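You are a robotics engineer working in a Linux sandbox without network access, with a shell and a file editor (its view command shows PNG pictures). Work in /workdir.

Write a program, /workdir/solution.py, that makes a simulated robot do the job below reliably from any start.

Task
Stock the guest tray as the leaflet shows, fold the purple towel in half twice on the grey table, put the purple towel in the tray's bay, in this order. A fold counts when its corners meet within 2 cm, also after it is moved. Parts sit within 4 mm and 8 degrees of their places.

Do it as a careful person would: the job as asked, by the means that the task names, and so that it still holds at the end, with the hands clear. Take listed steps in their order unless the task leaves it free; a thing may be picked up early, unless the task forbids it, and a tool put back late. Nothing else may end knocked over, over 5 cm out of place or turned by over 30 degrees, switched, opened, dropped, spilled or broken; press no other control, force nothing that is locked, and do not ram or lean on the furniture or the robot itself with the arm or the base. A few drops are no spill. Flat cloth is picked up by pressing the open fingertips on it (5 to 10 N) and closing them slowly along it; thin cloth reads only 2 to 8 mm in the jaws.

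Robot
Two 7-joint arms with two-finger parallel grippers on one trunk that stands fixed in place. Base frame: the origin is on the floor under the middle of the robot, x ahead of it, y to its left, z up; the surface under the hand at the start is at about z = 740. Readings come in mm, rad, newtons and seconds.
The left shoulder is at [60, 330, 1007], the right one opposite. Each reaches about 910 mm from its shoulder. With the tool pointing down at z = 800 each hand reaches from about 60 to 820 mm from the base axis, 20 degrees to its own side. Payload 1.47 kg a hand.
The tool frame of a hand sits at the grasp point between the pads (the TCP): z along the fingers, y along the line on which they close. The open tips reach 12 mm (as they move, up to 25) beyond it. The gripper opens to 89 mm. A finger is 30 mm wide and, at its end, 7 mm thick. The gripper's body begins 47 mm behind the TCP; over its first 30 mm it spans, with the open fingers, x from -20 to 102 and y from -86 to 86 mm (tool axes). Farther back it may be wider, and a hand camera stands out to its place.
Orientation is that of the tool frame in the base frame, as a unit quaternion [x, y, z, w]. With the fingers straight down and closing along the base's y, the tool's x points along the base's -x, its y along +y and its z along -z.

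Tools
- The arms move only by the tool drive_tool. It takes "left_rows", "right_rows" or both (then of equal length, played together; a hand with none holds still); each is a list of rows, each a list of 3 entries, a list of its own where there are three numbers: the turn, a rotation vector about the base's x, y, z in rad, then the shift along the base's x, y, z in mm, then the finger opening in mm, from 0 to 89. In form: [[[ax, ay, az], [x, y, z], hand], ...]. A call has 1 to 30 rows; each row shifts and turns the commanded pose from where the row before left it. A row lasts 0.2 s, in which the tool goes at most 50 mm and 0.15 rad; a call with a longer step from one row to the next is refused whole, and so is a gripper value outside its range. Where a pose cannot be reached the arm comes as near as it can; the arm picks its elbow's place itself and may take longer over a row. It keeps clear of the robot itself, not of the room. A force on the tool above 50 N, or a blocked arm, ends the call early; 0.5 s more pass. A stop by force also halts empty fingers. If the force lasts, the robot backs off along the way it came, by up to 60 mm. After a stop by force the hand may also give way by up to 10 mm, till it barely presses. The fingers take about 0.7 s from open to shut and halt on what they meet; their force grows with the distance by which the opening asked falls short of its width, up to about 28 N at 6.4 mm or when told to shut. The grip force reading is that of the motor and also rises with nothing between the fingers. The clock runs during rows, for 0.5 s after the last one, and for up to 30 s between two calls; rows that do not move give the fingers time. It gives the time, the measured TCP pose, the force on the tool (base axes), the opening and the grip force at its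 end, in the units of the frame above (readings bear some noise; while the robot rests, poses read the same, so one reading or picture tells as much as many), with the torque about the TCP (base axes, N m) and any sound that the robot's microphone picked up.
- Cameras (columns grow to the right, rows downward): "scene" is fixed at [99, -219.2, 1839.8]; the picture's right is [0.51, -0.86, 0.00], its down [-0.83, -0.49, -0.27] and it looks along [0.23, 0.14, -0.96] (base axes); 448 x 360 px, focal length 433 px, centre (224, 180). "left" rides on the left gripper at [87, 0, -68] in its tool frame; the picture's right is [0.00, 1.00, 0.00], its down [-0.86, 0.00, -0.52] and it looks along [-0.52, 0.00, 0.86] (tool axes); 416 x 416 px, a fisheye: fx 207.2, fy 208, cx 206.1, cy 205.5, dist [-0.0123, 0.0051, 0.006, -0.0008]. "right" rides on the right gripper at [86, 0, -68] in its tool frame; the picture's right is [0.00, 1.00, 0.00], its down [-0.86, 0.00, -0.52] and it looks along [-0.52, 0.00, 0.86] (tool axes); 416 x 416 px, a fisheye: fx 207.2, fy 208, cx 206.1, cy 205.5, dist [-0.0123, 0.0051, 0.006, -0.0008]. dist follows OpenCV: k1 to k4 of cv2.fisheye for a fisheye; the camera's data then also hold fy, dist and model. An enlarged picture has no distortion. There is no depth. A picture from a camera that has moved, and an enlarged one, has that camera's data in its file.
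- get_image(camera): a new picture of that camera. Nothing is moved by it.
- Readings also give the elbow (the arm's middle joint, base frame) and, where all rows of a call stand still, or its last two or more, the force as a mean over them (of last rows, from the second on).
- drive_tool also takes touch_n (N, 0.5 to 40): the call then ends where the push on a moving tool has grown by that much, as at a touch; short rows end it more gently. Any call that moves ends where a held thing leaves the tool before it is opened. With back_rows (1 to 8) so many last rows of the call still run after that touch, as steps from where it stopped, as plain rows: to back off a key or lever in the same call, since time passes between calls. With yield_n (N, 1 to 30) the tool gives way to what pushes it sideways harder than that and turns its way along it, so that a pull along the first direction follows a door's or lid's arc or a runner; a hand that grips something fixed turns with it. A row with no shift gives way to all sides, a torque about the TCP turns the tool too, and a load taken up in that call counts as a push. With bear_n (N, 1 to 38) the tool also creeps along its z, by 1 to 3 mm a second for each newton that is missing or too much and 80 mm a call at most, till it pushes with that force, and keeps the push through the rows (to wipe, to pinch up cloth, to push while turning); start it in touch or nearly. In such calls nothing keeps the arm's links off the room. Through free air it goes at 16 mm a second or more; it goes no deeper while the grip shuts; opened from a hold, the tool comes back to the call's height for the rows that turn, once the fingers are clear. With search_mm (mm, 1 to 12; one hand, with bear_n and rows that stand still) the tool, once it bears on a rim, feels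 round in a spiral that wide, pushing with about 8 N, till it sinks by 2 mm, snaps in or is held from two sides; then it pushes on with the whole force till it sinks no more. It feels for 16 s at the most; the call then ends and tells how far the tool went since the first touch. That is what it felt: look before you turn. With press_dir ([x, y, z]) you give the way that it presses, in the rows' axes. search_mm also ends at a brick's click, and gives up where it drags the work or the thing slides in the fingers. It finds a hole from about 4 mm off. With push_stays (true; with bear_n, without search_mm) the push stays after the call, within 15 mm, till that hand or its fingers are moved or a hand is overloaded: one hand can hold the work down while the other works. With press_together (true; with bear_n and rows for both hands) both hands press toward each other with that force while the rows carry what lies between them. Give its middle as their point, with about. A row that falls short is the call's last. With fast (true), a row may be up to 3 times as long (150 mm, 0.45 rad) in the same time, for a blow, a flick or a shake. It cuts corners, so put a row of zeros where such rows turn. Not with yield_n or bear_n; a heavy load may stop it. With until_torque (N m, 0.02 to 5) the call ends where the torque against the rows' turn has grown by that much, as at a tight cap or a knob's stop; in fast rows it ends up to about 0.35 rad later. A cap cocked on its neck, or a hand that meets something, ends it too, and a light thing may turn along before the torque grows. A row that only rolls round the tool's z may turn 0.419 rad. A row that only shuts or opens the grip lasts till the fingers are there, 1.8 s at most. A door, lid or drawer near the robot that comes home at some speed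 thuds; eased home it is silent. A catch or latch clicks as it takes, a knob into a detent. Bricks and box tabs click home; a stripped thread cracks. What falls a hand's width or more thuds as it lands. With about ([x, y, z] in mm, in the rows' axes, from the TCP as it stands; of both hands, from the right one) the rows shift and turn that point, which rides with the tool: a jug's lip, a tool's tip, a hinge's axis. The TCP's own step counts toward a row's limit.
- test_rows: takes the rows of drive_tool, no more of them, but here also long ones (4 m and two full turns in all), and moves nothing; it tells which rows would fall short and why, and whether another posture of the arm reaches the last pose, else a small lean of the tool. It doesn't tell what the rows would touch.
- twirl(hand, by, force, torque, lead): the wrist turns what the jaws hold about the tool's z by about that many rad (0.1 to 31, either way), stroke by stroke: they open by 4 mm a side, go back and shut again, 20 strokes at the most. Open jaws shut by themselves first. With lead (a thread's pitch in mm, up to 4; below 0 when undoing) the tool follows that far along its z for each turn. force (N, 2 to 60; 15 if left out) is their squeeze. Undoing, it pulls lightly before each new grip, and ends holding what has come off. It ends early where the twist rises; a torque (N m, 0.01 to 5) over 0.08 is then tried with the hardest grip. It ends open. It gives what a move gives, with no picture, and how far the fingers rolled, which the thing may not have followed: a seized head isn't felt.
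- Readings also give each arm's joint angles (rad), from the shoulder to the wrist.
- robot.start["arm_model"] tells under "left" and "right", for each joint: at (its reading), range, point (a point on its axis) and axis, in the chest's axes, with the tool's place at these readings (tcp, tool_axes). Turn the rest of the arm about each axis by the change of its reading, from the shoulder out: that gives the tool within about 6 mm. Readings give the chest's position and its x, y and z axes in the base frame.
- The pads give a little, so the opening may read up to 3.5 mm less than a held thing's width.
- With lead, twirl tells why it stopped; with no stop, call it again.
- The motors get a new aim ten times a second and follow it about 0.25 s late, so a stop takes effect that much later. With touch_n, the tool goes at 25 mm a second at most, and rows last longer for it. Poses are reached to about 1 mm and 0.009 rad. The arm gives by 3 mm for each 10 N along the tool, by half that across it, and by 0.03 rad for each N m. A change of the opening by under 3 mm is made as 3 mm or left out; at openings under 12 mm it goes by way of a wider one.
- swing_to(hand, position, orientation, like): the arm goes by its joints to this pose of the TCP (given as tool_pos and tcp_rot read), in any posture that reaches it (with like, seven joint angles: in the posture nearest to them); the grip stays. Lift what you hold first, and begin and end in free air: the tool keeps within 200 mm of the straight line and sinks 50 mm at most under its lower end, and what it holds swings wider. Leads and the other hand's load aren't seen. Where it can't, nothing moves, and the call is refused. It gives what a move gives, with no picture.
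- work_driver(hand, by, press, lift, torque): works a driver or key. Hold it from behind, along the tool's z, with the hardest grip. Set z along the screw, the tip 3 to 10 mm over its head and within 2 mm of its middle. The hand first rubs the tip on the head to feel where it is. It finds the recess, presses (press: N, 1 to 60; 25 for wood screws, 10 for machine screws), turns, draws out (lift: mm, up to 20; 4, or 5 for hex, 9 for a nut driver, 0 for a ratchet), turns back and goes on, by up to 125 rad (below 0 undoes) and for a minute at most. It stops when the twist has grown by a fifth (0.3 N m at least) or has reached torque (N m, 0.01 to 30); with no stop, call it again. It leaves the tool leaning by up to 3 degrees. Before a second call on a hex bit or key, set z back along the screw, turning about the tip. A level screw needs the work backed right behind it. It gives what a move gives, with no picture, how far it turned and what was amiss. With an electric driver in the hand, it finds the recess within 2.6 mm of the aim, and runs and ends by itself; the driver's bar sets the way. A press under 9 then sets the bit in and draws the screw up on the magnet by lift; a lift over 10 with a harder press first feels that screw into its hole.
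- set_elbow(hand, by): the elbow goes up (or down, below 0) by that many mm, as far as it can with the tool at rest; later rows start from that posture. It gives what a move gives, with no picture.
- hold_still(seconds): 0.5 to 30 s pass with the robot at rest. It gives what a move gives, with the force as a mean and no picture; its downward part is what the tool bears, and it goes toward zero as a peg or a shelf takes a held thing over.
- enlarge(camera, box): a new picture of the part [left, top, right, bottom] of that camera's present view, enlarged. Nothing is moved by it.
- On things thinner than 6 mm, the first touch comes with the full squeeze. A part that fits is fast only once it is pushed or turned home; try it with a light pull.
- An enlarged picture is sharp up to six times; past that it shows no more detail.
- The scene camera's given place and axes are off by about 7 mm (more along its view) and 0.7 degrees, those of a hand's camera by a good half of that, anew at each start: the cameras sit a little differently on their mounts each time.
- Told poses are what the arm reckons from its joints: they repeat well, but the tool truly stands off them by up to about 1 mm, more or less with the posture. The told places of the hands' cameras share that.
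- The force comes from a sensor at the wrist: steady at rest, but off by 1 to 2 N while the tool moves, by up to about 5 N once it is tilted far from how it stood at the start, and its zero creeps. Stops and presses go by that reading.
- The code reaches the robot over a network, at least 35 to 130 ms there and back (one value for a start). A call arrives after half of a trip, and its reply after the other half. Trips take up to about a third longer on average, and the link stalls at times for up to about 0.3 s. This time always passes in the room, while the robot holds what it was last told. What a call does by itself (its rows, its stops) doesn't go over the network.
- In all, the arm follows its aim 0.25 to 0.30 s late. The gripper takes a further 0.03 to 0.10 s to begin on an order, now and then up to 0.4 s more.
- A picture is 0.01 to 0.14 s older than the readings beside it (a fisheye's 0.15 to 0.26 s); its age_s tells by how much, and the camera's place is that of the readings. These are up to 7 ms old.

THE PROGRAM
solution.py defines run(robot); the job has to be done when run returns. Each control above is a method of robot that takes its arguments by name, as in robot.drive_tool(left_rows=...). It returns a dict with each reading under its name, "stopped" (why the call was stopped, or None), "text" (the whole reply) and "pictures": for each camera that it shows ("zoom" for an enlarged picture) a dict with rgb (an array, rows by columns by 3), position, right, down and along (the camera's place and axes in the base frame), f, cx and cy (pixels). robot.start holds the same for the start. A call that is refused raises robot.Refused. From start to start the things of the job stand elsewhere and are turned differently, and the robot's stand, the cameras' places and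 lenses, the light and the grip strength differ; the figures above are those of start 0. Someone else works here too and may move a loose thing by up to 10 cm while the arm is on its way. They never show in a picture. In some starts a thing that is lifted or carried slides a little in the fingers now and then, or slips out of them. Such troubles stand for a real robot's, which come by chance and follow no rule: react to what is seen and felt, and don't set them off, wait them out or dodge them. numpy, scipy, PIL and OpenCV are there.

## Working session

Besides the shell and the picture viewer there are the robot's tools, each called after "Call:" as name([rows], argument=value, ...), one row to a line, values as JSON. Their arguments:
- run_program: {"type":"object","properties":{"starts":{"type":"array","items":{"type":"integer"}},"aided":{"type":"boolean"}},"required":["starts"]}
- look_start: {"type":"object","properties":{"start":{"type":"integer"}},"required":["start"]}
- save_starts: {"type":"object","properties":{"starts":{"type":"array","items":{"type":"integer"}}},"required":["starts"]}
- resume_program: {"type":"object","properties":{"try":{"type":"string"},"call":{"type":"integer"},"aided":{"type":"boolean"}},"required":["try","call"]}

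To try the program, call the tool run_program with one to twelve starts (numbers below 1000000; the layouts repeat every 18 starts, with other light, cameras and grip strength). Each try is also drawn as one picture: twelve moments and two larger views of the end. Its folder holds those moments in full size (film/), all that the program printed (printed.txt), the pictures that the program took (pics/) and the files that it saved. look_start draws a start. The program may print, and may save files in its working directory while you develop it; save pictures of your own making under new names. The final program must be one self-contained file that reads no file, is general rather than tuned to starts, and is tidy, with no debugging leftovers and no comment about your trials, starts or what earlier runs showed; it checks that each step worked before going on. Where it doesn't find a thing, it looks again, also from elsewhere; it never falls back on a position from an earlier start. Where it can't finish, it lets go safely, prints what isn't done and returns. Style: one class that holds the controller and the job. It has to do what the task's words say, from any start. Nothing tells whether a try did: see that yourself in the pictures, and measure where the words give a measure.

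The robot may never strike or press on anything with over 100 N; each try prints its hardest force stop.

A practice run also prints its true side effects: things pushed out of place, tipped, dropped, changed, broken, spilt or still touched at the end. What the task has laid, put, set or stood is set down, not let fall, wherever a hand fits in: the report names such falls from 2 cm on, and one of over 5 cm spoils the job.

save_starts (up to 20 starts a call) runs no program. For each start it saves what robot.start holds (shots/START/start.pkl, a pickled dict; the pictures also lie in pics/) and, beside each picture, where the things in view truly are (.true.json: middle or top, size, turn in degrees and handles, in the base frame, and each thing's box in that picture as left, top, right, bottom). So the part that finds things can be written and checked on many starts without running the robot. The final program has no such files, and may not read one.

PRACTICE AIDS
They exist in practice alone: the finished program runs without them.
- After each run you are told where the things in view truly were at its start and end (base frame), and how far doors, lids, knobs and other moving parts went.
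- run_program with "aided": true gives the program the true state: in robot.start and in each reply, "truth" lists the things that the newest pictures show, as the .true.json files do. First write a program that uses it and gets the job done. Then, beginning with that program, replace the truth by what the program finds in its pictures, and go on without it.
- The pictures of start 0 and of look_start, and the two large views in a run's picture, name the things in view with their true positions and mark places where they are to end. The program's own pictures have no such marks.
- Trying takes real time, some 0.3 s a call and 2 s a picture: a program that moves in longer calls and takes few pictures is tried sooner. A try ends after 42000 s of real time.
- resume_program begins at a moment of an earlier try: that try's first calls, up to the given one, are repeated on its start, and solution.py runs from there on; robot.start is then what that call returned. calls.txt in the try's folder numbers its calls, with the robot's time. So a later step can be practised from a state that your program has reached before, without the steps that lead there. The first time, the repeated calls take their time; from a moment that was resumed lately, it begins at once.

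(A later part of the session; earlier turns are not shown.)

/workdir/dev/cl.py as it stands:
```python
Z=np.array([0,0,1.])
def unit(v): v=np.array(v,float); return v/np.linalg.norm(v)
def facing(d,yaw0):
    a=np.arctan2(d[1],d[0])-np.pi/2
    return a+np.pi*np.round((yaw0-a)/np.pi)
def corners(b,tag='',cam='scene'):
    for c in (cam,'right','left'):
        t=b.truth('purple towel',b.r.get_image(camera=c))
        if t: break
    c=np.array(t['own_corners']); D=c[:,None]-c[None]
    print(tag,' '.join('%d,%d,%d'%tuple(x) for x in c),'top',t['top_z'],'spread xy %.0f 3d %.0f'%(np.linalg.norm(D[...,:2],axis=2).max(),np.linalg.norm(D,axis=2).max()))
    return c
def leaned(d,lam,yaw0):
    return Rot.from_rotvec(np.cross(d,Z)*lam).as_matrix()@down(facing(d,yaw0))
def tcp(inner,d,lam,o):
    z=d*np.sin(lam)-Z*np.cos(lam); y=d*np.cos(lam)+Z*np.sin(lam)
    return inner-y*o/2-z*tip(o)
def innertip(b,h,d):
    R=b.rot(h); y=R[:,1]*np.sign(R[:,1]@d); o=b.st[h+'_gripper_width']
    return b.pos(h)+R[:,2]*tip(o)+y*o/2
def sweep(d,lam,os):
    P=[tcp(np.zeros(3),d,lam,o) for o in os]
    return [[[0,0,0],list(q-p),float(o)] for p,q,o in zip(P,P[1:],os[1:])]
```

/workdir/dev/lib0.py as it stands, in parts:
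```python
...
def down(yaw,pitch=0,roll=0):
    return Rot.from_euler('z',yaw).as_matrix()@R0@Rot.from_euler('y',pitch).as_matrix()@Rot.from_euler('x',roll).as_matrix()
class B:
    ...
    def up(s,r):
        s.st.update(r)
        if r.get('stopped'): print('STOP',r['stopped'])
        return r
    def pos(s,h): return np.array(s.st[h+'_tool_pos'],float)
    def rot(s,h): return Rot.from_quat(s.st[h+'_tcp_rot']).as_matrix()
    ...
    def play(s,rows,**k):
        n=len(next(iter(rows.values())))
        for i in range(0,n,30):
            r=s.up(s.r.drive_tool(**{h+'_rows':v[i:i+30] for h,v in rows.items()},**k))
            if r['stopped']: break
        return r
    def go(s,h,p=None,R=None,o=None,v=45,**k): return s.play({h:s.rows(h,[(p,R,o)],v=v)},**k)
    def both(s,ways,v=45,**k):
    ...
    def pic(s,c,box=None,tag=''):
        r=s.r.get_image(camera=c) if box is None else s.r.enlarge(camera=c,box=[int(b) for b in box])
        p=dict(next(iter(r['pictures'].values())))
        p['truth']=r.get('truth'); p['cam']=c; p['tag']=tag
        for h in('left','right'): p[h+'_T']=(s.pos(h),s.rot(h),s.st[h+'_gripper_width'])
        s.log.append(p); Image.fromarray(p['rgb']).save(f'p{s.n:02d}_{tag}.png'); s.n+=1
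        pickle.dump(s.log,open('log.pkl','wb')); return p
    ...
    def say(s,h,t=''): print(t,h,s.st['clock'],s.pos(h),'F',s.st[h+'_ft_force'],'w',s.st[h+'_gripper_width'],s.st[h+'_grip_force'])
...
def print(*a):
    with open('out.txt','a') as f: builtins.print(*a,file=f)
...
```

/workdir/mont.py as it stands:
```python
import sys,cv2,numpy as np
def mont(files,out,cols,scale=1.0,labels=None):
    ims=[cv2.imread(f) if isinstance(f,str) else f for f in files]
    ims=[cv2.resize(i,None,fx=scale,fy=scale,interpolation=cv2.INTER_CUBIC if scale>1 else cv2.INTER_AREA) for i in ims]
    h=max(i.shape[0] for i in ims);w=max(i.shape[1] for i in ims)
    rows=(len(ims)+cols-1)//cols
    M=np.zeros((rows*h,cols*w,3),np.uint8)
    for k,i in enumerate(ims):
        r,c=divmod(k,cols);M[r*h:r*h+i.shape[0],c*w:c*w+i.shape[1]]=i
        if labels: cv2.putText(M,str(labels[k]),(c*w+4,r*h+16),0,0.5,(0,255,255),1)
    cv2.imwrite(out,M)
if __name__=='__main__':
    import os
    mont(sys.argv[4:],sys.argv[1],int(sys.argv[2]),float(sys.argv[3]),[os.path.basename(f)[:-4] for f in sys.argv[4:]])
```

Call:
resume_program(try="008_start17", call=31, aided=true)

```text
start 17: the program ran to its end; ended at 77 s after 17 calls; force stops 0; side effects: none; picture: runs/012_start17/film.png
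truly, at the start (base frame, mm): bamboo guest tray middle [460.0, -461.0, 752.0], turned 6.0 degrees; white soap dish middle [328.0, 403.0, 758.0], turned 161.0 degrees; bamboo soap rack middle [476.0, 386.0, 753.0], turned 23.0 degrees; orange guest soap middle [392.0, 319.0, 762.0], turned 168.0 degrees; blue tooth mug middle [471.0, 238.0, 790.0], turned -79.0 degrees; green guest bottle middle [473.0, 168.0, 790.0], turned -174.0 degrees; pink guest bottle middle [319.0, 116.0, 754.0], turned 102.0 degrees; yellow guest bottle middle [413.0, 167.0, 790.0], turned 47.0 degrees; purple towel middle [490.0, -85.0, 743.0], its own corners [[314.0, 37.0, 743.0], [318.0, -211.0, 743.0], [660.0, -202.0, 744.0], [661.0, 38.0, 748.0]], 100% lying open; grey table top [695.0, -70.0, 740.0], turned -90.0 degrees; tray's bay top [406.0, -466.0, 747.0], turned 6.0 degrees; toiletries board middle [416.0, 288.0, 744.0], turned -79.0 degrees; guest tray leaflet middle [760.0, -120.0, 873.0], turned -90.0 degrees
truly, at the end (base frame, mm): bamboo guest tray middle [460.0, -461.0, 752.0], turned 6.0 degrees; white soap dish middle [328.0, 403.0, 758.0], turned 161.0 degrees; bamboo soap rack middle [476.0, 386.0, 753.0], turned 23.0 degrees; orange guest soap middle [392.0, 319.0, 762.0], turned 168.0 degrees; blue tooth mug middle [471.0, 238.0, 790.0], turned -79.0 degrees; green guest bottle middle [473.0, 168.0, 790.0], turned -174.0 degrees; pink guest bottle middle [319.0, 116.0, 754.0], turned 102.0 degrees; yellow guest bottle middle [413.0, 167.0, 790.0], turned 47.0 degrees; purple towel middle [382.0, -61.0, 756.0], its own corners [[321.0, 18.0, 743.0], [306.0, -20.0, 775.0], [311.0, 1.0, 762.0], [316.0, -11.0, 749.0]], 25% lying open; grey table top [695.0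, -70.0, 740.0], turned -90.0 degrees; tray's bay top [406.0, -466.0, 747.0], turned 6.0 degrees; toiletries board middle [416.0, 288.0, 744.0], turned -79.0 degrees; guest tray leaflet middle [760.0, -120.0, 873.0], turned -90.0 degrees
```

```bash
cd /workdir; cat runs/012_start17/out.txt; python3 mont.py v/a.png 4 1 runs/012_start17/p0*.png
```

```text
start A 304,-5,743 305,-20,766 306,1,752 302,-7,748 top 771.0 spread xy 21 3d 27
pressed [367. -52. 764.] [-0.6, 2.4, 5.3]
pinched right 68.8 [367. -39. 773.] F [-0.6, 0.2, 6.8] w 10.9 20.8
[367. -53. 752.]
 325,-21,743 309,-39,782 333,-22,773 323,-25,752 top 784.0 spread xy 29 3d 46
lifted right 71.3 [367. -83. 880.] F [0.1, 0.6, -0.6] w 10.4 20.8
 323,-65,860 310,-97,893 334,-67,879 322,-73,864 top 893.0 spread xy 38 3d 48
laid 328,-17,769 311,-46,792 336,-22,777 321,-30,764 top 792.0 spread xy 35 3d 41
END 321,18,743 306,-20,775 311,1,762 316,-11,749 top 786.0 spread xy 41 3d 52
t 199.61395359039307
```

View /workdir/v/a.png

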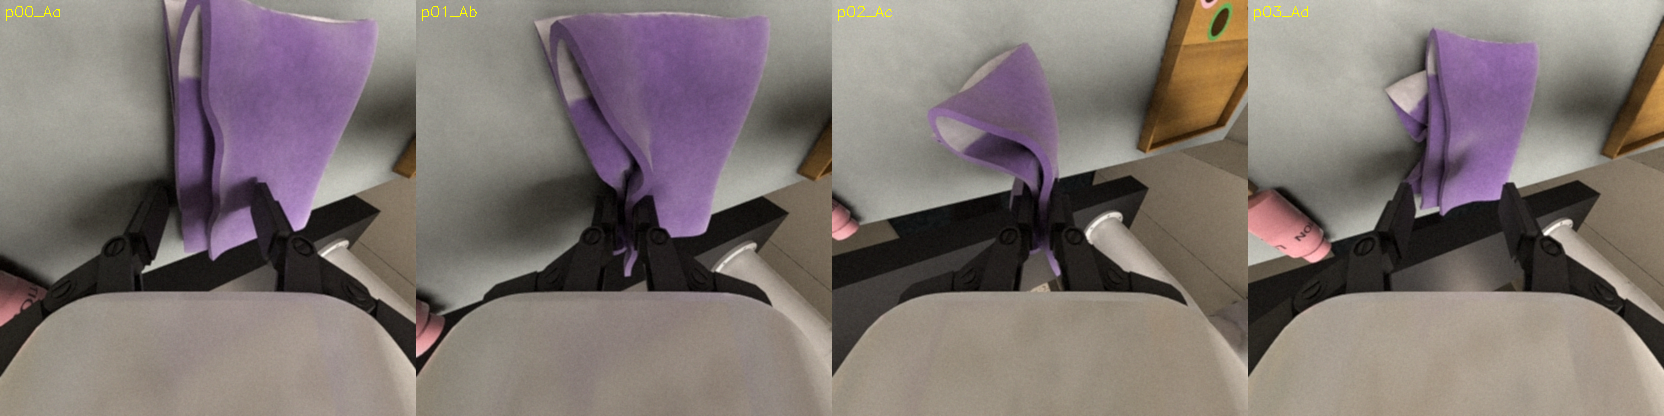

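```bash
cd /workdir; for s in 17 35 53 71 89 107 125 143 161 179 197; do echo "== $s $(head -1 runs/010_start$s/out.txt)"; grep -A1 -E "FOLD2|BAY" runs/010_start$s/out.txt | grep top; grep lifted runs/010_start$s/out.txt | sed 's/.*w /w /'; done; python3 mont.py v/a.png 6 0.62 runs/010_start179/p0*.png runs/010_start17/film/05* runs/010_start17/film/06*
```

```text
== 17 (0.5, 80, 0, 50, 'w', 75, 86, 54, 7)
286,-3,743 332,-245,743 285,-110,777 293,4,750 top 777.0
371,-506,758 319,-423,752 345,-448,750 374,-520,764 top 802.0
w 10.9 19.9
== 35 (0.5, 80, 40, 50, 'w', 75, 55, 54, 7)
295,2,743 336,-239,743 335,-233,755 301,8,751 top 756.0
360,-521,750 323,-461,750 339,-487,750 344,-535,760 top 808.0
w 10.4 18.3
== 53 (0.3, 80, 40, 50, 'l', 89, 86, 58, 7)
286,19,743 283,-15,769 289,-3,754 298,25,749 top 784.0
456,-453,750 418,-399,756 440,-438,750 464,-447,751 top 804.0
w 16.8 27.4
== 71 (0.3, 60, 40, 60, 'l', 70, 55, 58, 7)
272,11,743 269,-27,768 282,-14,755 296,18,750 top 787.0
463,-429,760 427,-396,769 440,-407,764 473,-418,760 top 811.0
w 21.2 20.2
== 89 (0.0, 80, 45, 60, 'w', 70, 86, 15, 7)
261,33,743 256,-7,772 273,9,758 289,38,750 top 785.0
358,-529,750 391,-540,763 392,-522,756 415,-519,755 top 812.0
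w 20.7 21.6
== 107 (0.5, 60, 0, 70, 'w', 60, 70, 58, 10)
293,-4,743 348,-242,743 349,-238,754 298,2,751 top 755.0
389,-554,750 322,-447,750 343,-477,750 373,-547,750 top 794.0
w 9.6 20.9
== 125 (0.3, 80, 0, 40, 'w', 89, 70, 30, 7)
275,18,743 273,-21,771 278,-11,757 294,25,751 top 787.0
433,-552,750 422,-557,790 403,-548,778 410,-544,750 top 812.0
w 22.7 22.7
== 143 (0.15, 70, 45, 50, 'l', 70, 15, 58, 7)
278,15,743 277,-20,772 286,-10,757 301,22,751 top 784.0
239,-345,714 435,-442,765 444,-411,778 455,-357,775 top 806.0
w 8.5 25.4
== 161 (0.4, 70, 30, 86, 'w', 80, 70, 52, 10)
280,-13,743 339,-252,743 329,-233,750 292,-4,753 top 767.0
280,-13,743 339,-252,743 329,-233,750 292,-4,753 top 767.0
w 0.0 23.1
== 179 (0.4, 70, 45, 50, 'l', 89, 145, 58, 7)
282,-2,743 333,-240,743 285,-68,775 293,7,752 top 781.0
480,-430,750 367,-381,750 372,-399,778 481,-448,757 top 797.0
w 16.0 21.5
== 197 (0.4, 70, 45, 60, 'l', 89, 60, 70, 10)
282,-5,743 337,-243,743 296,-63,781 293,2,753 top 785.0
460,-411,772 290,-362,774 388,-428,821 468,-419,781 top 821.0
w 11.2 24.6
```

View /workdir/v/a.png

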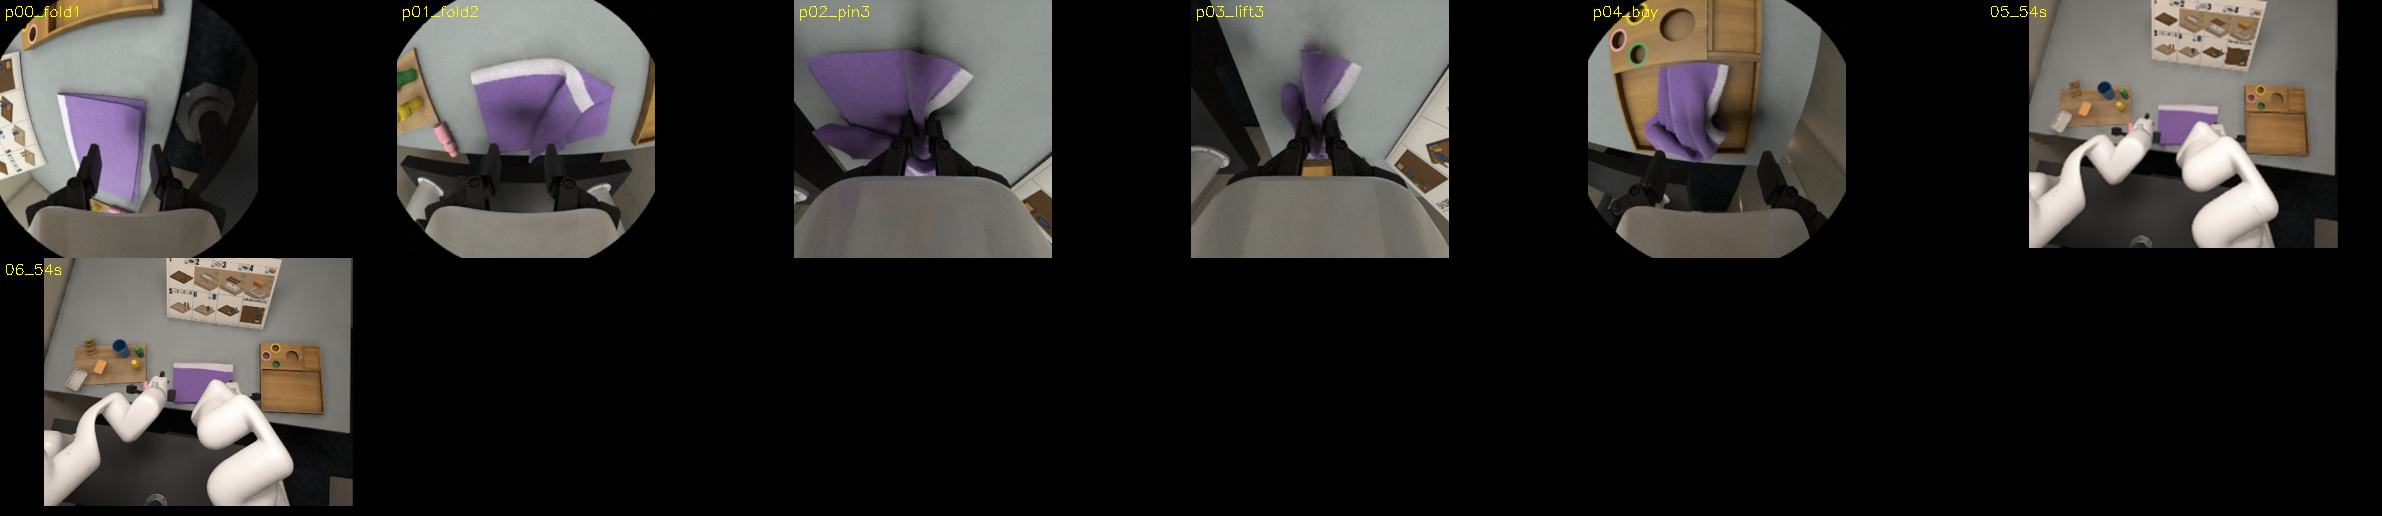

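```bash
cd /workdir/dev; cat >> cl.py <<'EOF'
def variant():
    import os
    for k in range(100):
        try: os.mkdir('/tmp/var_%s_%d'%(TAG,k)); return k
        except FileExistsError: pass
EOF
cat > e8.py <<'EOF'
TAG='b'
def trial(b,lam,dist,s,F,tag,mode='far'):
    h='right'; c=corners(b,'start '+tag); a=unit([1,0.02,0]); l=np.cross(Z,a)
    if mode=='far': d=-a; e=c[0]+a*176-l*s; y0=-1.5*np.pi
    else: d=l; e=c[0]+a*s-l*118; y0=-np.pi
    o=min(89,(dist+10)/np.cos(lam)); R=leaned(d,lam,y0)
    P=e+d*dist; P[2]=max(772,746+o*np.sin(lam)+3)
    b.go(h,tcp(P+Z*60,d,lam,o),R,o); b.pic(h,[56,80,356,380],tag+'0'); b.go(h,tcp(P,d,lam,o),R,o,v=25)
    b.play({h:[[[0,0,0],[0,0,0],o]]*6},bear_n=F); print('pressed',innertip(b,h,d),b.st[h+'_ft_force']); b.pic(h,[56,80,356,380],tag+'a')
    os=np.linspace(o,18,9)
    b.play({h:sweep(d,lam,os)+[[[0,0,0],[0,0,0],0]]*2},bear_n=F); b.op[h]=0; b.say(h,'pinched'); Pi=innertip(b,h,d); print(Pi); b.pic(h,[56,80,356,380],tag+'b'); corners(b)
    p=b.pos(h); L=172 if mode=='far' else 122
    b.both({h:[(p+Z*L*0.45+d*L*0.15,None,None),(p+Z*L*0.8+d*L*0.45,None,None),(p+Z*L*1.0+d*L*0.7,None,None)]},v=20); b.say(h,'lifted'); b.pic(h,[56,80,356,380],tag+'c'); corners(b)
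    b.both({h:[(p+Z*L*0.65+d*L*0.4,None,None),(p+Z*L*0.3+d*L*0.1,None,None),(p+Z*4-d*10,None,None)]},v=20); corners(b,'laid')
    w=b.st[h+'_gripper_width']
    b.play({h:sweep(d,lam,np.linspace(w,o,7))}); b.op[h]=o
    b.go(h,b.pos(h)+Z*90+d*30,v=25); b.pic(h,[56,80,356,380],tag+'d'); corners(b,'END')
def run(robot):
    b=B(robot); t0=time.time(); k=variant(); print(k,time.ctime())
    V=[(0.3,45,70,7,'B','far'),(0.3,45,86,7,'C','spine')][k%2]; print(V)
    trial(b,*V); print('t',time.time()-t0)
EOF
cat lib0.py cl.py e8.py > ../solution.py
```

```text
(no output)
```

Call:
resume_program(try="008_start17", call=31, aided=true)

```text
start 17: the program ran to its end; ended at 81 s after 18 calls; force stops 0; side effects: none; picture: runs/013_start17/film.png
truly, at the start (base frame, mm): bamboo guest tray middle [460.0, -461.0, 752.0], turned 6.0 degrees; white soap dish middle [328.0, 403.0, 758.0], turned 161.0 degrees; bamboo soap rack middle [476.0, 386.0, 753.0], turned 23.0 degrees; orange guest soap middle [392.0, 319.0, 762.0], turned 168.0 degrees; blue tooth mug middle [471.0, 238.0, 790.0], turned -79.0 degrees; green guest bottle middle [473.0, 168.0, 790.0], turned -174.0 degrees; pink guest bottle middle [319.0, 116.0, 754.0], turned 102.0 degrees; yellow guest bottle middle [413.0, 167.0, 790.0], turned 47.0 degrees; purple towel middle [490.0, -85.0, 743.0], its own corners [[314.0, 37.0, 743.0], [318.0, -211.0, 743.0], [660.0, -202.0, 744.0], [661.0, 38.0, 748.0]], 100% lying open; grey table top [695.0, -70.0, 740.0], turned -90.0 degrees; tray's bay top [406.0, -466.0, 747.0], turned 6.0 degrees; toiletries board middle [416.0, 288.0, 744.0], turned -79.0 degrees; guest tray leaflet middle [760.0, -120.0, 873.0], turned -90.0 degrees
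truly, at the end (base frame, mm): bamboo guest tray middle [460.0, -461.0, 752.0], turned 6.0 degrees; white soap dish middle [328.0, 403.0, 758.0], turned 161.0 degrees; bamboo soap rack middle [476.0, 386.0, 753.0], turned 23.0 degrees; orange guest soap middle [392.0, 319.0, 762.0], turned 168.0 degrees; blue tooth mug middle [471.0, 238.0, 790.0], turned -79.0 degrees; green guest bottle middle [473.0, 168.0, 790.0], turned -174.0 degrees; pink guest bottle middle [319.0, 116.0, 754.0], turned 102.0 degrees; yellow guest bottle middle [413.0, 167.0, 790.0], turned 47.0 degrees; purple towel middle [407.0, -73.0, 753.0], its own corners [[331.0, -33.0, 743.0], [313.0, -37.0, 764.0], [319.0, -14.0, 749.0], [333.0, -21.0, 747.0]], 27% lying open; grey table top [695.0, -70.0, 740.0], turned -90.0 degrees; tray's bay top [406.0, -466.0, 747.0], turned 6.0 degrees; toiletries board middle [416.0, 288.0, 744.0], turned -79.0 degrees; guest tray leaflet middle [760.0, -120.0, 873.0], turned -90.0 degrees
```

Call:
resume_program(try="008_start17", call=31, aided=true)

```text
start 17: the program ran to its end; ended at 79 s after 18 calls; force stops 0; side effects: none; picture: runs/014_start17/film.png
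truly, at the start (base frame, mm): bamboo guest tray middle [460.0, -461.0, 752.0], turned 6.0 degrees; white soap dish middle [328.0, 403.0, 758.0], turned 161.0 degrees; bamboo soap rack middle [476.0, 386.0, 753.0], turned 23.0 degrees; orange guest soap middle [392.0, 319.0, 762.0], turned 168.0 degrees; blue tooth mug middle [471.0, 238.0, 790.0], turned -79.0 degrees; green guest bottle middle [473.0, 168.0, 790.0], turned -174.0 degrees; pink guest bottle middle [319.0, 116.0, 754.0], turned 102.0 degrees; yellow guest bottle middle [413.0, 167.0, 790.0], turned 47.0 degrees; purple towel middle [490.0, -85.0, 743.0], its own corners [[314.0, 37.0, 743.0], [318.0, -211.0, 743.0], [660.0, -202.0, 744.0], [661.0, 38.0, 748.0]], 100% lying open; grey table top [695.0, -70.0, 740.0], turned -90.0 degrees; tray's bay top [406.0, -466.0, 747.0], turned 6.0 degrees; toiletries board middle [416.0, 288.0, 744.0], turned -79.0 degrees; guest tray leaflet middle [760.0, -120.0, 873.0], turned -90.0 degrees
truly, at the end (base frame, mm): bamboo guest tray middle [460.0, -461.0, 752.0], turned 6.0 degrees; white soap dish middle [328.0, 403.0, 758.0], turned 161.0 degrees; bamboo soap rack middle [476.0, 386.0, 753.0], turned 23.0 degrees; orange guest soap middle [392.0, 319.0, 762.0], turned 168.0 degrees; blue tooth mug middle [471.0, 238.0, 790.0], turned -79.0 degrees; green guest bottle middle [473.0, 168.0, 790.0], turned -174.0 degrees; pink guest bottle middle [319.0, 116.0, 754.0], turned 102.0 degrees; yellow guest bottle middle [413.0, 167.0, 790.0], turned 47.0 degrees; purple towel middle [385.0, -63.0, 754.0], its own corners [[302.0, -3.0, 743.0], [306.0, -26.0, 776.0], [310.0, -2.0, 773.0], [313.0, -14.0, 749.0]], 25% lying open; grey table top [695.0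, -70.0, 740.0], turned -90.0 degrees; toiletries board middle [416.0, 288.0, 744.0], turned -79.0 degrees; guest tray leaflet middle [760.0, -120.0, 873.0], turned -90.0 degrees
```

```bash
cd /workdir; for r in $(ls runs | tail -2); do cat runs/$r/out.txt; done; python3 mont.py v/a.png 5 0.9 $(for r in $(ls runs | tail -2); do ls runs/$r/p0*.png; done)
```

```text
0 Thu Dec 31 04:44:29 2026
(0.3, 45, 70, 7, 'B', 'far')
start B 304,-5,743 305,-20,766 306,1,752 302,-7,748 top 771.0 spread xy 21 3d 27
pressed [433. -73. 758.] [1.4, -0.1, 4.8]
pinched right 70.8 [446. -71. 774.] F [-0.3, -0.1, 8.0] w 16.8 21.5
[430. -72. 752.]
 306,-5,743 307,-20,766 308,1,752 304,-7,748 top 789.0 spread xy 21 3d 27
lifted right 74.2 [325. -74. 942.] F [0.2, 0.0, -0.4] w 14.8 18.6
 315,-35,765 285,-33,791 303,-15,784 305,-22,776 top 953.0 spread xy 30 3d 40
laid 335,-36,743 311,-37,760 321,-14,745 337,-23,746 top 798.0 spread xy 30 3d 33
END 331,-33,743 313,-37,764 319,-14,749 333,-21,747 top 775.0 spread xy 26 3d 31
t 275.6167666912079
1 Thu Dec 31 04:49:58 2026
(0.3, 45, 86, 7, 'C', 'spine')
start C 304,-5,743 305,-20,766 306,1,752 302,-7,748 top 771.0 spread xy 21 3d 27
pressed [392. -71. 758.] [0.2, -0.1, 3.3]
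pinched right 69.9 [392. -85. 774.] F [-0.7, -1.8, 6.9] w 14.0 20.0
[392. -70. 752.]
 307,0,743 307,-15,768 309,6,752 305,-1,748 top 782.0 spread xy 21 3d 29
lifted right 72.4 [391.   0. 893.] F [0.0, 0.0, -0.3] w 13.7 17.9
 316,-10,750 310,36,812 319,22,780 319,12,776 top 901.0 spread xy 46 3d 77
laid 302,-5,743 308,-25,778 313,0,774 314,-14,750 top 786.0 spread xy 25 3d 41
END 302,-3,743 306,-26,776 310,-2,773 313,-14,749 top 778.0 spread xy 24 3d 40
t 209.71633052825928
```

View /workdir/v/a.png

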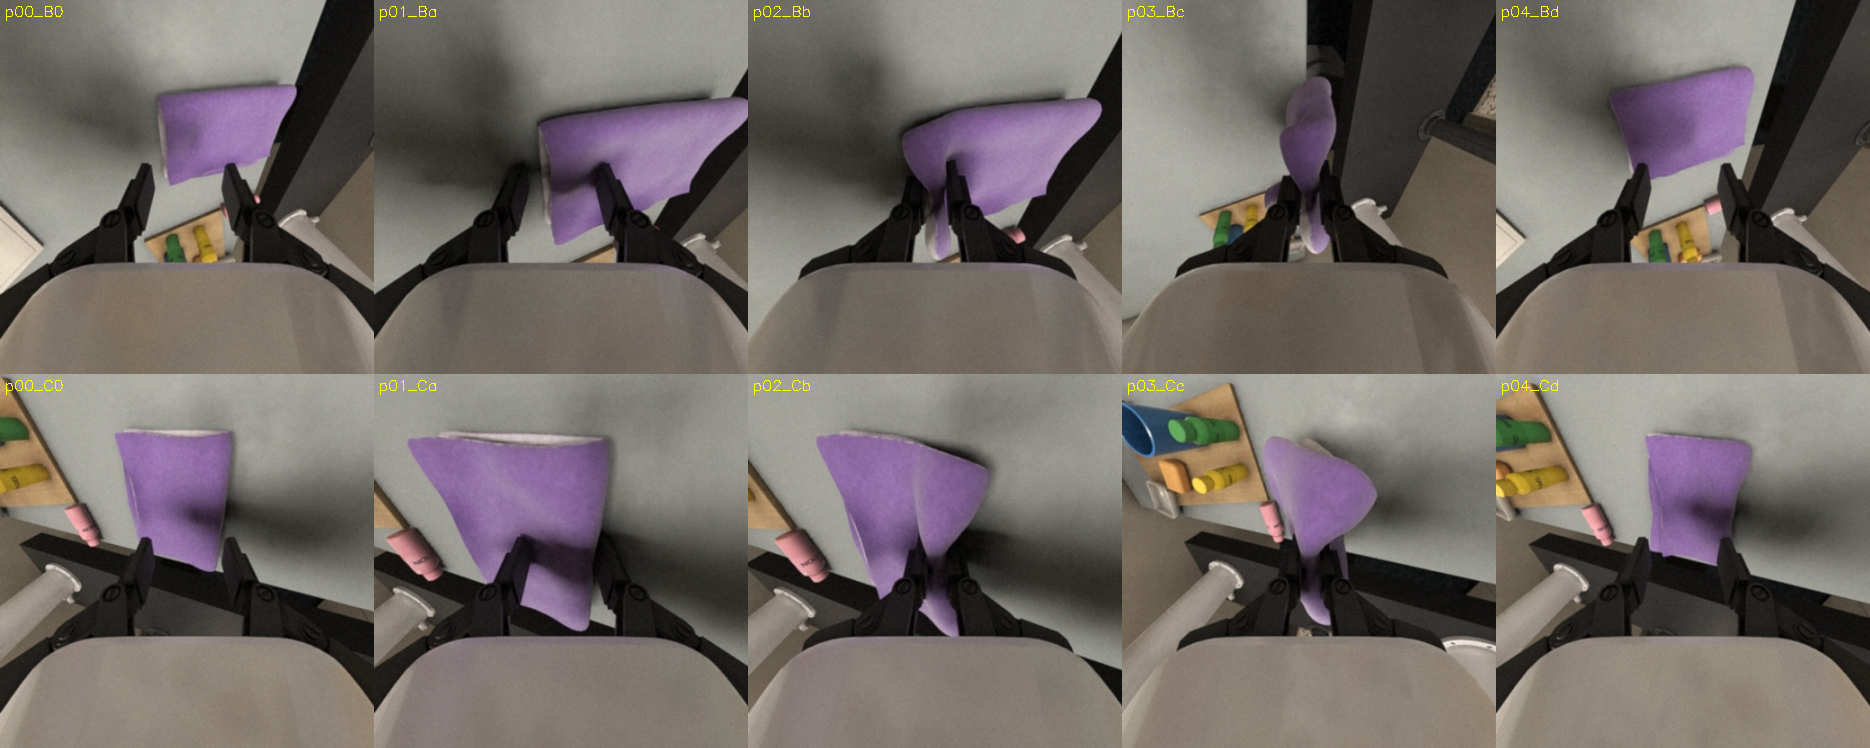

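```bash
cd /workdir; python3 -c "
import pickle,numpy as np
s=pickle.load(open('shots/17/start.pkl','rb'))
m=s['arm_model']['right']
for k,v in m.items():
    if isinstance(v,list) and isinstance(v[0],dict):
        for j in v: print(j)
    else: print(k,v)
print([k for k in s]); print(s['chest position'])
for n in range(18):
    s=pickle.load(open(f'shots/{n}/start.pkl','rb')); print(n,s['chest position'],s['arm_model']['right']['joints'][1]['point'] if 'joints' in m else '', s['left_tool_pos'],s['right_tool_pos'])
"; cat runs/010_start35/out.txt | head -20; cat runs/011_start2/out.txt | cut -c1-330 | head -8
```

```text
at [1.15488, -0.39724, -0.91647, 2.04465, -0.3194, 1.35734, -2.79305]
range [[-3.05433, 3.05433], [-2.02458, 2.05949], [-3.05433, 3.05433], [-0.05236, 3.15905], [-3.05433, 3.05433], [-1.65806, 3.10669], [-3.05433, 3.05433]]
point [[60.0, -330.0, 0.0], [60.0, -330.0, 0.0], [14.2, -433.7, 270.2], [64.2, -423.6, 282.5], [401.9, -327.1, 282.1], [401.9, -327.1, 282.1], [473.3, -301.2, 185.1]]
axis [[0.0, 0.0, 1.0], [-0.9147, 0.4041, 0.0], [-0.1563, -0.3539, 0.9221], [-0.261, 0.9152, 0.307], [0.919, 0.333, -0.2113], [-0.3406, 0.9402, 0.0001], [0.0004, 0.0002, -1.0]]
slides [False, False, False, False, False, False, False]
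tcp [473.4, -301.2, 35.3]
tool_axes [[-1.0, 0.0009, -0.0004], [0.0009, 1.0, 0.0002], [0.0004, 0.0002, -1.0]]
['stopped', 'text', 'clock', 'left_tool_pos', 'left_tcp_rot', 'left_ft_force', 'left_moment', 'left_gripper_width', 'left_grip_force', 'left_joint angles', 'left_elbow', 'right_tool_pos', 'right_tcp_rot', 'right_ft_force', 'right_moment', 'right_gripper_width', 'right_grip_force', 'right_joint angles', 'right_elbow', 'chest position', 'chest axes', 'pictures', 'arm_model']
[-0.0, 0.0, 1007.1]
0 [0.1, -0.1, 1007.0]  [434.7, 158.7, 1065.0] [583.8, -323.1, 985.5]
1 [0.0, -0.0, 1006.9]  [462.3, 19.4, 1029.7] [449.5, -420.1, 1053.9]
2 [0.1, -0.0, 1006.9]  [449.1, 110.4, 985.5] [446.7, -392.8, 989.5]
3 [-0.1, 0.1, 1007.0]  [435.4, 156.1, 1014.7] [425.4, -182.6, 1069.3]
4 [0.0, -0.0, 1006.9]  [380.3, 93.6, 1088.5] [425.0, -183.2, 1009.9]
5 [-0.1, -0.0, 1007.1]  [414.2, 206.8, 1074.3] [467.4, -217.3, 1002.8]
6 [-0.1, -0.0, 1007.1]  [390.7, 27.9, 1056.9] [429.2, -476.8, 1065.9]
7 [0.1, 0.1, 1007.0]  [477.2, 118.2, 1052.3] [414.4, -205.9, 1066.1]
8 [0.0, 0.0, 1006.9]  [438.5, 146.8, 989.5] [441.9, -229.6, 1054.4]
9 [0.0, -0.0, 1007.0]  [383.6, 77.3, 1069.7] [484.2, -211.2, 997.0]
10 [-0.0, 0.1, 1007.0]  [384.1, 76.0, 1076.3] [413.5, -209.7, 1031.7]
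11 [-0.2, 0.0, 1006.9]  [373.6, 118.9, 1077.2] [493.2, -399.9, 984.6]
12 [-0.1, 0.1, 1006.9]  [384.9, 68.6, 1057.4] [388.2, -252.3, 1093.5]
13 [0.2, 0.1, 1006.9]  [469.7, 254.1, 984.4] [417.9, -197.9, 1062.8]
14 [0.1, -0.1, 1007.1]  [440.2, 142.8, 1050.0] [403.8, -225.6, 1057.8]
15 [-0.0, 0.1, 1007.1]  [450.8, 286.9, 990.6] [452.0, -97.7, 1029.0]
16 [0.2, -0.1, 1007.2]  [367.8, 134.6, 1083.2] [400.3, -231.9, 1065.7]
17 [-0.0, 0.0, 1007.1]  [460.1, 53.8, 1000.7] [473.3, -301.4, 1042.3]
(0.5, 80, 40, 50, 'w', 75, 55, 54, 7)
314,37,743 318,-211,743 660,-202,744 661,38,748 top 752.0
285,13,743 290,-234,743 633,-223,743 632,20,744 top 746.0
pinched left 30.0 [624.  -7. 768.] F [-1.1, -0.5, 6.3] w 7.6 1.9
pinched right 30.0 [ 623. -197.  767.] F [-2.0, 0.1, 7.4] w 7.2 3.7
305,12,743 314,-236,743 627,-222,744 625,18,743 top 761.0
  tip [-0.  1. -5.] 4.9
  tip [-2.  0. -5.] 6.8
FOLD1
297,11,743 312,-237,743 313,-229,756 304,17,751 top 756.0
pinched right 67.0 [ 372. -219.  768.] F [4.0, -0.2, 16.3] w 0.0 16.0
295,2,743 343,-240,743 342,-233,755 301,8,751 top 756.0
STOP stopped in row 3 (right hand): the held thing left the tool; the commanded pose is now the measured one
  tip [  29. -174.    9.] 0.0
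FOLD2
295,2,743 336,-239,743 335,-233,755 301,8,751 top 756.0
pinched right 85.4 [353. -61. 771.] F [-0.5, -0.1, 7.8] w 10.4 18.7
302,-11,743 318,-208,743 318,-201,756 309,-11,751 top 778.0
lifted right 87.5 [351. -62. 859.] F [-0.2, 0.1, -0.1] w 10.4 18.3
299,-41,788 309,-164,743 309,-157,750 303,-29,805 top 865.0
camR [0.347, -0.091, 0.49, 2.18, 0.052, 1.044, 2.375]
camR -100 -30  -   -   -   -   - 
camR -100 0  -   -   -   -   - 
camR -100 30  -   -   -   -   - 
camR 0 -30  -   -   -   -   - 
     right hand would fall short: row 2 (row 2: the arm would meet the robot's body; short by 9.0 mm and 0.0 rad; no clear posture reaches the last pose from here; it does with the tool turned by [0.0, 0.262, 0.0] rad about the base axes)
     right hand would fall short: row 2 (row 2: the arm would meet the robot's body; short by 15.0 mm and 0.0 rad; no clear posture reaches the last pose from here)
     right hand would fall short: row 2 (row 2: the arm would meet the robot's body; short by 23.0 mm and 0.0 rad; no clear posture reaches the last pose from here)
```

```bash
cd /workdir/dev; cat > e9.py <<'EOF'
def J(b,t):
    for h in('left','right'): print(t,h[0],b.pos(h),'q',' '.join('%.2f'%x for x in b.st[h+'_joint angles']),'el',np.array(b.st[h+'_elbow']))
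def run(robot):
    b=B(robot); a=np.array([1.,0,0])
    Y={'left':1.5*np.pi,'right':-1.5*np.pi}
    for xe,lean,yc in ((335,0.5,-110),(285,0.5,-60),(285,0.5,10)):
        for h,y in(('left',150),('right',-150)):
            b.up(robot.swing_to(hand=h,position=[430,y*1.3+yc*0.5,1000],orientation=list(Rot.from_matrix(down(Y[h])).as_quat()),like=[0.7,-0.2,-0.2,2.0,0,1.3,1.9]))
        print('---',xe,lean,yc); J(b,'swung')
        ys={'left':yc+97,'right':yc-97}
        b.both({h:[([xe+270,ys[h],880],None,10)] for h in ys}); J(b,'far')
        W={h:[] for h in ys}
        for t in (0.3,0.6,1):
            for h in ys:
                R=leaned(a,lean*t,Y[h]); W[h].append((np.array([xe+270*(1-t),ys[h],760+100*np.sin(np.pi*t)])-R[:,2]*25,R,None))
        b.both(W); J(b,'end'); print('   err',[b.pos(h)-W[h][-1][0] for h in ys])
        b.both({h:[(b.pos(h)-b.rot(h)[:,2]*40,None,40),(b.pos(h)-b.rot(h)[:,2]*40+[0,0,80],None,None)] for h in ys},v=20); J(b,'back')
        b.both({'left':[([400,350,1050],down(Y['left']),None)],'right':[([380,-200,900],down(-np.pi),50)]}); J(b,'away')
EOF
cat lib0.py cl.py e9.py > ../solution.py
```

```text
(no output)
```

Call:
run_program(starts=[35])

```text
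start 35: the program ran to its end; ended at 58 s after 18 calls; force stops 0; side effects: none; picture: runs/015_start35/film.png
truly, at the start (base frame, mm): bamboo guest tray middle [460.0, -461.0, 752.0], turned 6.0 degrees; white soap dish middle [328.0, 403.0, 758.0], turned 161.0 degrees; bamboo soap rack middle [476.0, 386.0, 753.0], turned 23.0 degrees; orange guest soap middle [392.0, 319.0, 762.0], turned 168.0 degrees; blue tooth mug middle [471.0, 238.0, 790.0], turned -79.0 degrees; green guest bottle middle [473.0, 168.0, 790.0], turned -174.0 degrees; pink guest bottle middle [319.0, 116.0, 754.0], turned 102.0 degrees; yellow guest bottle middle [413.0, 167.0, 790.0], turned 47.0 degrees; purple towel middle [490.0, -85.0, 743.0], its own corners [[314.0, 37.0, 743.0], [318.0, -211.0, 743.0], [660.0, -202.0, 744.0], [661.0, 38.0, 748.0]], 100% lying open; grey table top [695.0, -70.0, 740.0], turned -90.0 degrees; tray's bay top [406.0, -466.0, 747.0], turned 6.0 degrees; toiletries board middle [416.0, 288.0, 744.0], turned -79.0 degrees; guest tray leaflet middle [760.0, -120.0, 873.0], turned -90.0 degrees
truly, at the end (base frame, mm): bamboo guest tray middle [460.0, -461.0, 752.0], turned 6.0 degrees; white soap dish middle [328.0, 403.0, 758.0], turned 161.0 degrees; bamboo soap rack middle [476.0, 386.0, 753.0], turned 23.0 degrees; orange guest soap middle [392.0, 319.0, 762.0], turned 168.0 degrees; blue tooth mug middle [471.0, 238.0, 790.0], turned -79.0 degrees; green guest bottle middle [473.0, 168.0, 790.0], turned -174.0 degrees; pink guest bottle middle [309.0, 115.0, 754.0], turned 103.0 degrees; yellow guest bottle middle [413.0, 167.0, 790.0], turned 47.0 degrees; purple towel middle [490.0, -85.0, 743.0], its own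 corners [[314.0, 37.0, 743.0], [318.0, -211.0, 743.0], [660.0, -202.0, 744.0], [661.0, 38.0, 748.0]], 100% lying open; grey table top [695.0, -70.0, 740.0], turned -90.0 degrees; tray's bay top [406.0, -466.0, 747.0], turned 6.0 degrees; toiletries board middle [416.0, 288.0, 744.0], turned -79.0 degrees
```

```bash
cd /workdir; cat runs/$(ls runs | tail -1)/out.txt
```

```text
--- 335 0.5 -110
swung l [ 430.  140. 1000.] q 0.52 -0.20 -0.04 2.16 -0.01 1.18 2.05 el [  55.  336. 1305.]
swung r [ 430. -250. 1000.] q 0.47 -0.34 -0.23 2.27 -0.08 1.20 1.86 el [  22. -363. 1300.]
far l [606. -14. 881.] q 0.59 0.68 -0.04 1.32 0.03 1.14 2.12 el [ 249.  206. 1201.]
far r [ 606. -207.  881.] q 0.43 0.39 -0.24 1.79 0.11 0.97 1.71 el [ 210. -275. 1258.]
end l [323. -12. 781.] q 2.23 0.44 -1.16 2.59 -0.34 0.17 3.05 el [  11.  187. 1264.]
end r [ 322. -207.  781.] q 2.62 0.63 -1.43 2.94 1.97 0.15 0.88 el [ -69. -196. 1239.]
   err [array([ 0.,  1., -1.]), array([-1., -0., -1.])]
back l [302. -13. 876.] q 2.96 0.50 -1.81 2.60 0.09 0.46 2.66 el [ -59.  256. 1269.]
back r [ 304. -206.  854.] q 3.06 0.44 -2.31 2.71 3.07 -0.37 -0.74 el [ -28. -284. 1288.]
away l [312.  18. 890.] q 3.06 0.57 -1.97 2.65 0.24 0.52 2.46 el [ -76.  270. 1265.]
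away r [ 309. -204.  855.] q 3.08 0.40 -2.36 2.69 3.04 -0.37 -0.81 el [ -18. -288. 1291.]
--- 285 0.5 -60
swung l [ 430.  165. 1000.] q 0.53 -0.24 -0.11 2.20 -0.02 1.18 2.01 el [  47.  344. 1304.]
swung r [ 430. -225. 1000.] q 0.50 -0.31 -0.20 2.26 -0.07 1.19 1.91 el [  29. -359. 1302.]
far l [554.  37. 881.] q 0.58 0.43 -0.05 1.72 0.02 0.99 2.09 el [ 204.  239. 1251.]
far r [ 555. -157.  881.] q 0.51 0.28 -0.18 1.95 0.06 0.92 1.87 el [ 179. -275. 1274.]
end l [273.  36. 782.] q 2.76 0.68 -1.32 2.77 0.81 0.21 2.29 el [-100.  210. 1227.]
end r [ 274. -156.  781.] q 3.00 0.69 -1.42 3.02 1.51 0.18 1.68 el [-124. -251. 1227.]
   err [array([ 0., -0., -0.]), array([ 1.,  1., -1.])]
STOP stopped in row 1 (right hand): the arm was blocked (arm near the robot's body); the commanded pose is now the measured one
back l [273.  36. 784.] q 2.77 0.68 -1.34 2.77 0.81 0.22 2.29 el [-102.  212. 1227.]
back r [ 274. -154.  779.] q 2.94 0.60 -1.38 3.01 1.58 0.09 1.56 el [-100. -245. 1243.]
away l [ 400.  352. 1050.] q 2.36 0.58 -2.59 2.25 0.30 1.41 1.21 el [  -8.  223. 1276.]
away r [ 379. -199.  899.] q 2.52 0.58 -2.18 2.55 0.55 1.02 -0.06 el [ -25. -216. 1269.]
--- 285 0.5 10
swung l [ 430.  200. 1001.] q 0.52 -0.28 -0.16 2.23 -0.05 1.19 1.95 el [  37.  353. 1303.]
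swung r [ 430. -189. 1000.] q 0.51 -0.27 -0.13 2.23 -0.04 1.18 1.97 el [  38. -350. 1303.]
far l [555. 107. 880.] q 0.54 0.33 -0.12 1.87 0.05 0.94 1.96 el [ 188.  261. 1267.]
far r [556. -87. 881.] q 0.54 0.36 -0.09 1.83 0.04 0.95 2.00 el [ 193. -257. 1263.]
end l [274. 107. 785.] q 2.94 0.73 -1.40 2.93 1.24 0.22 1.93 el [-128.  239. 1219.]
end r [273. -87. 781.] q 2.88 0.70 -1.37 2.88 1.14 0.21 2.01 el [-117. -228. 1223.]
   err [array([1., 0., 3.]), array([-0., -0., -1.])]
back l [266. 107. 795.] q 3.06 0.83 -1.49 2.95 1.22 0.35 1.97 el [-155.  260. 1201.]
back r [263. -87. 799.] q 3.05 0.80 -1.52 2.91 1.07 0.35 2.08 el [-146. -259. 1210.]
away l [268. 108. 796.] q 3.06 0.84 -1.50 2.95 1.23 0.36 1.96 el [-156.  259. 1199.]
away r [274. -96. 807.] q 3.06 0.79 -1.61 2.92 1.13 0.37 1.81 el [-142. -260. 1214.]
```

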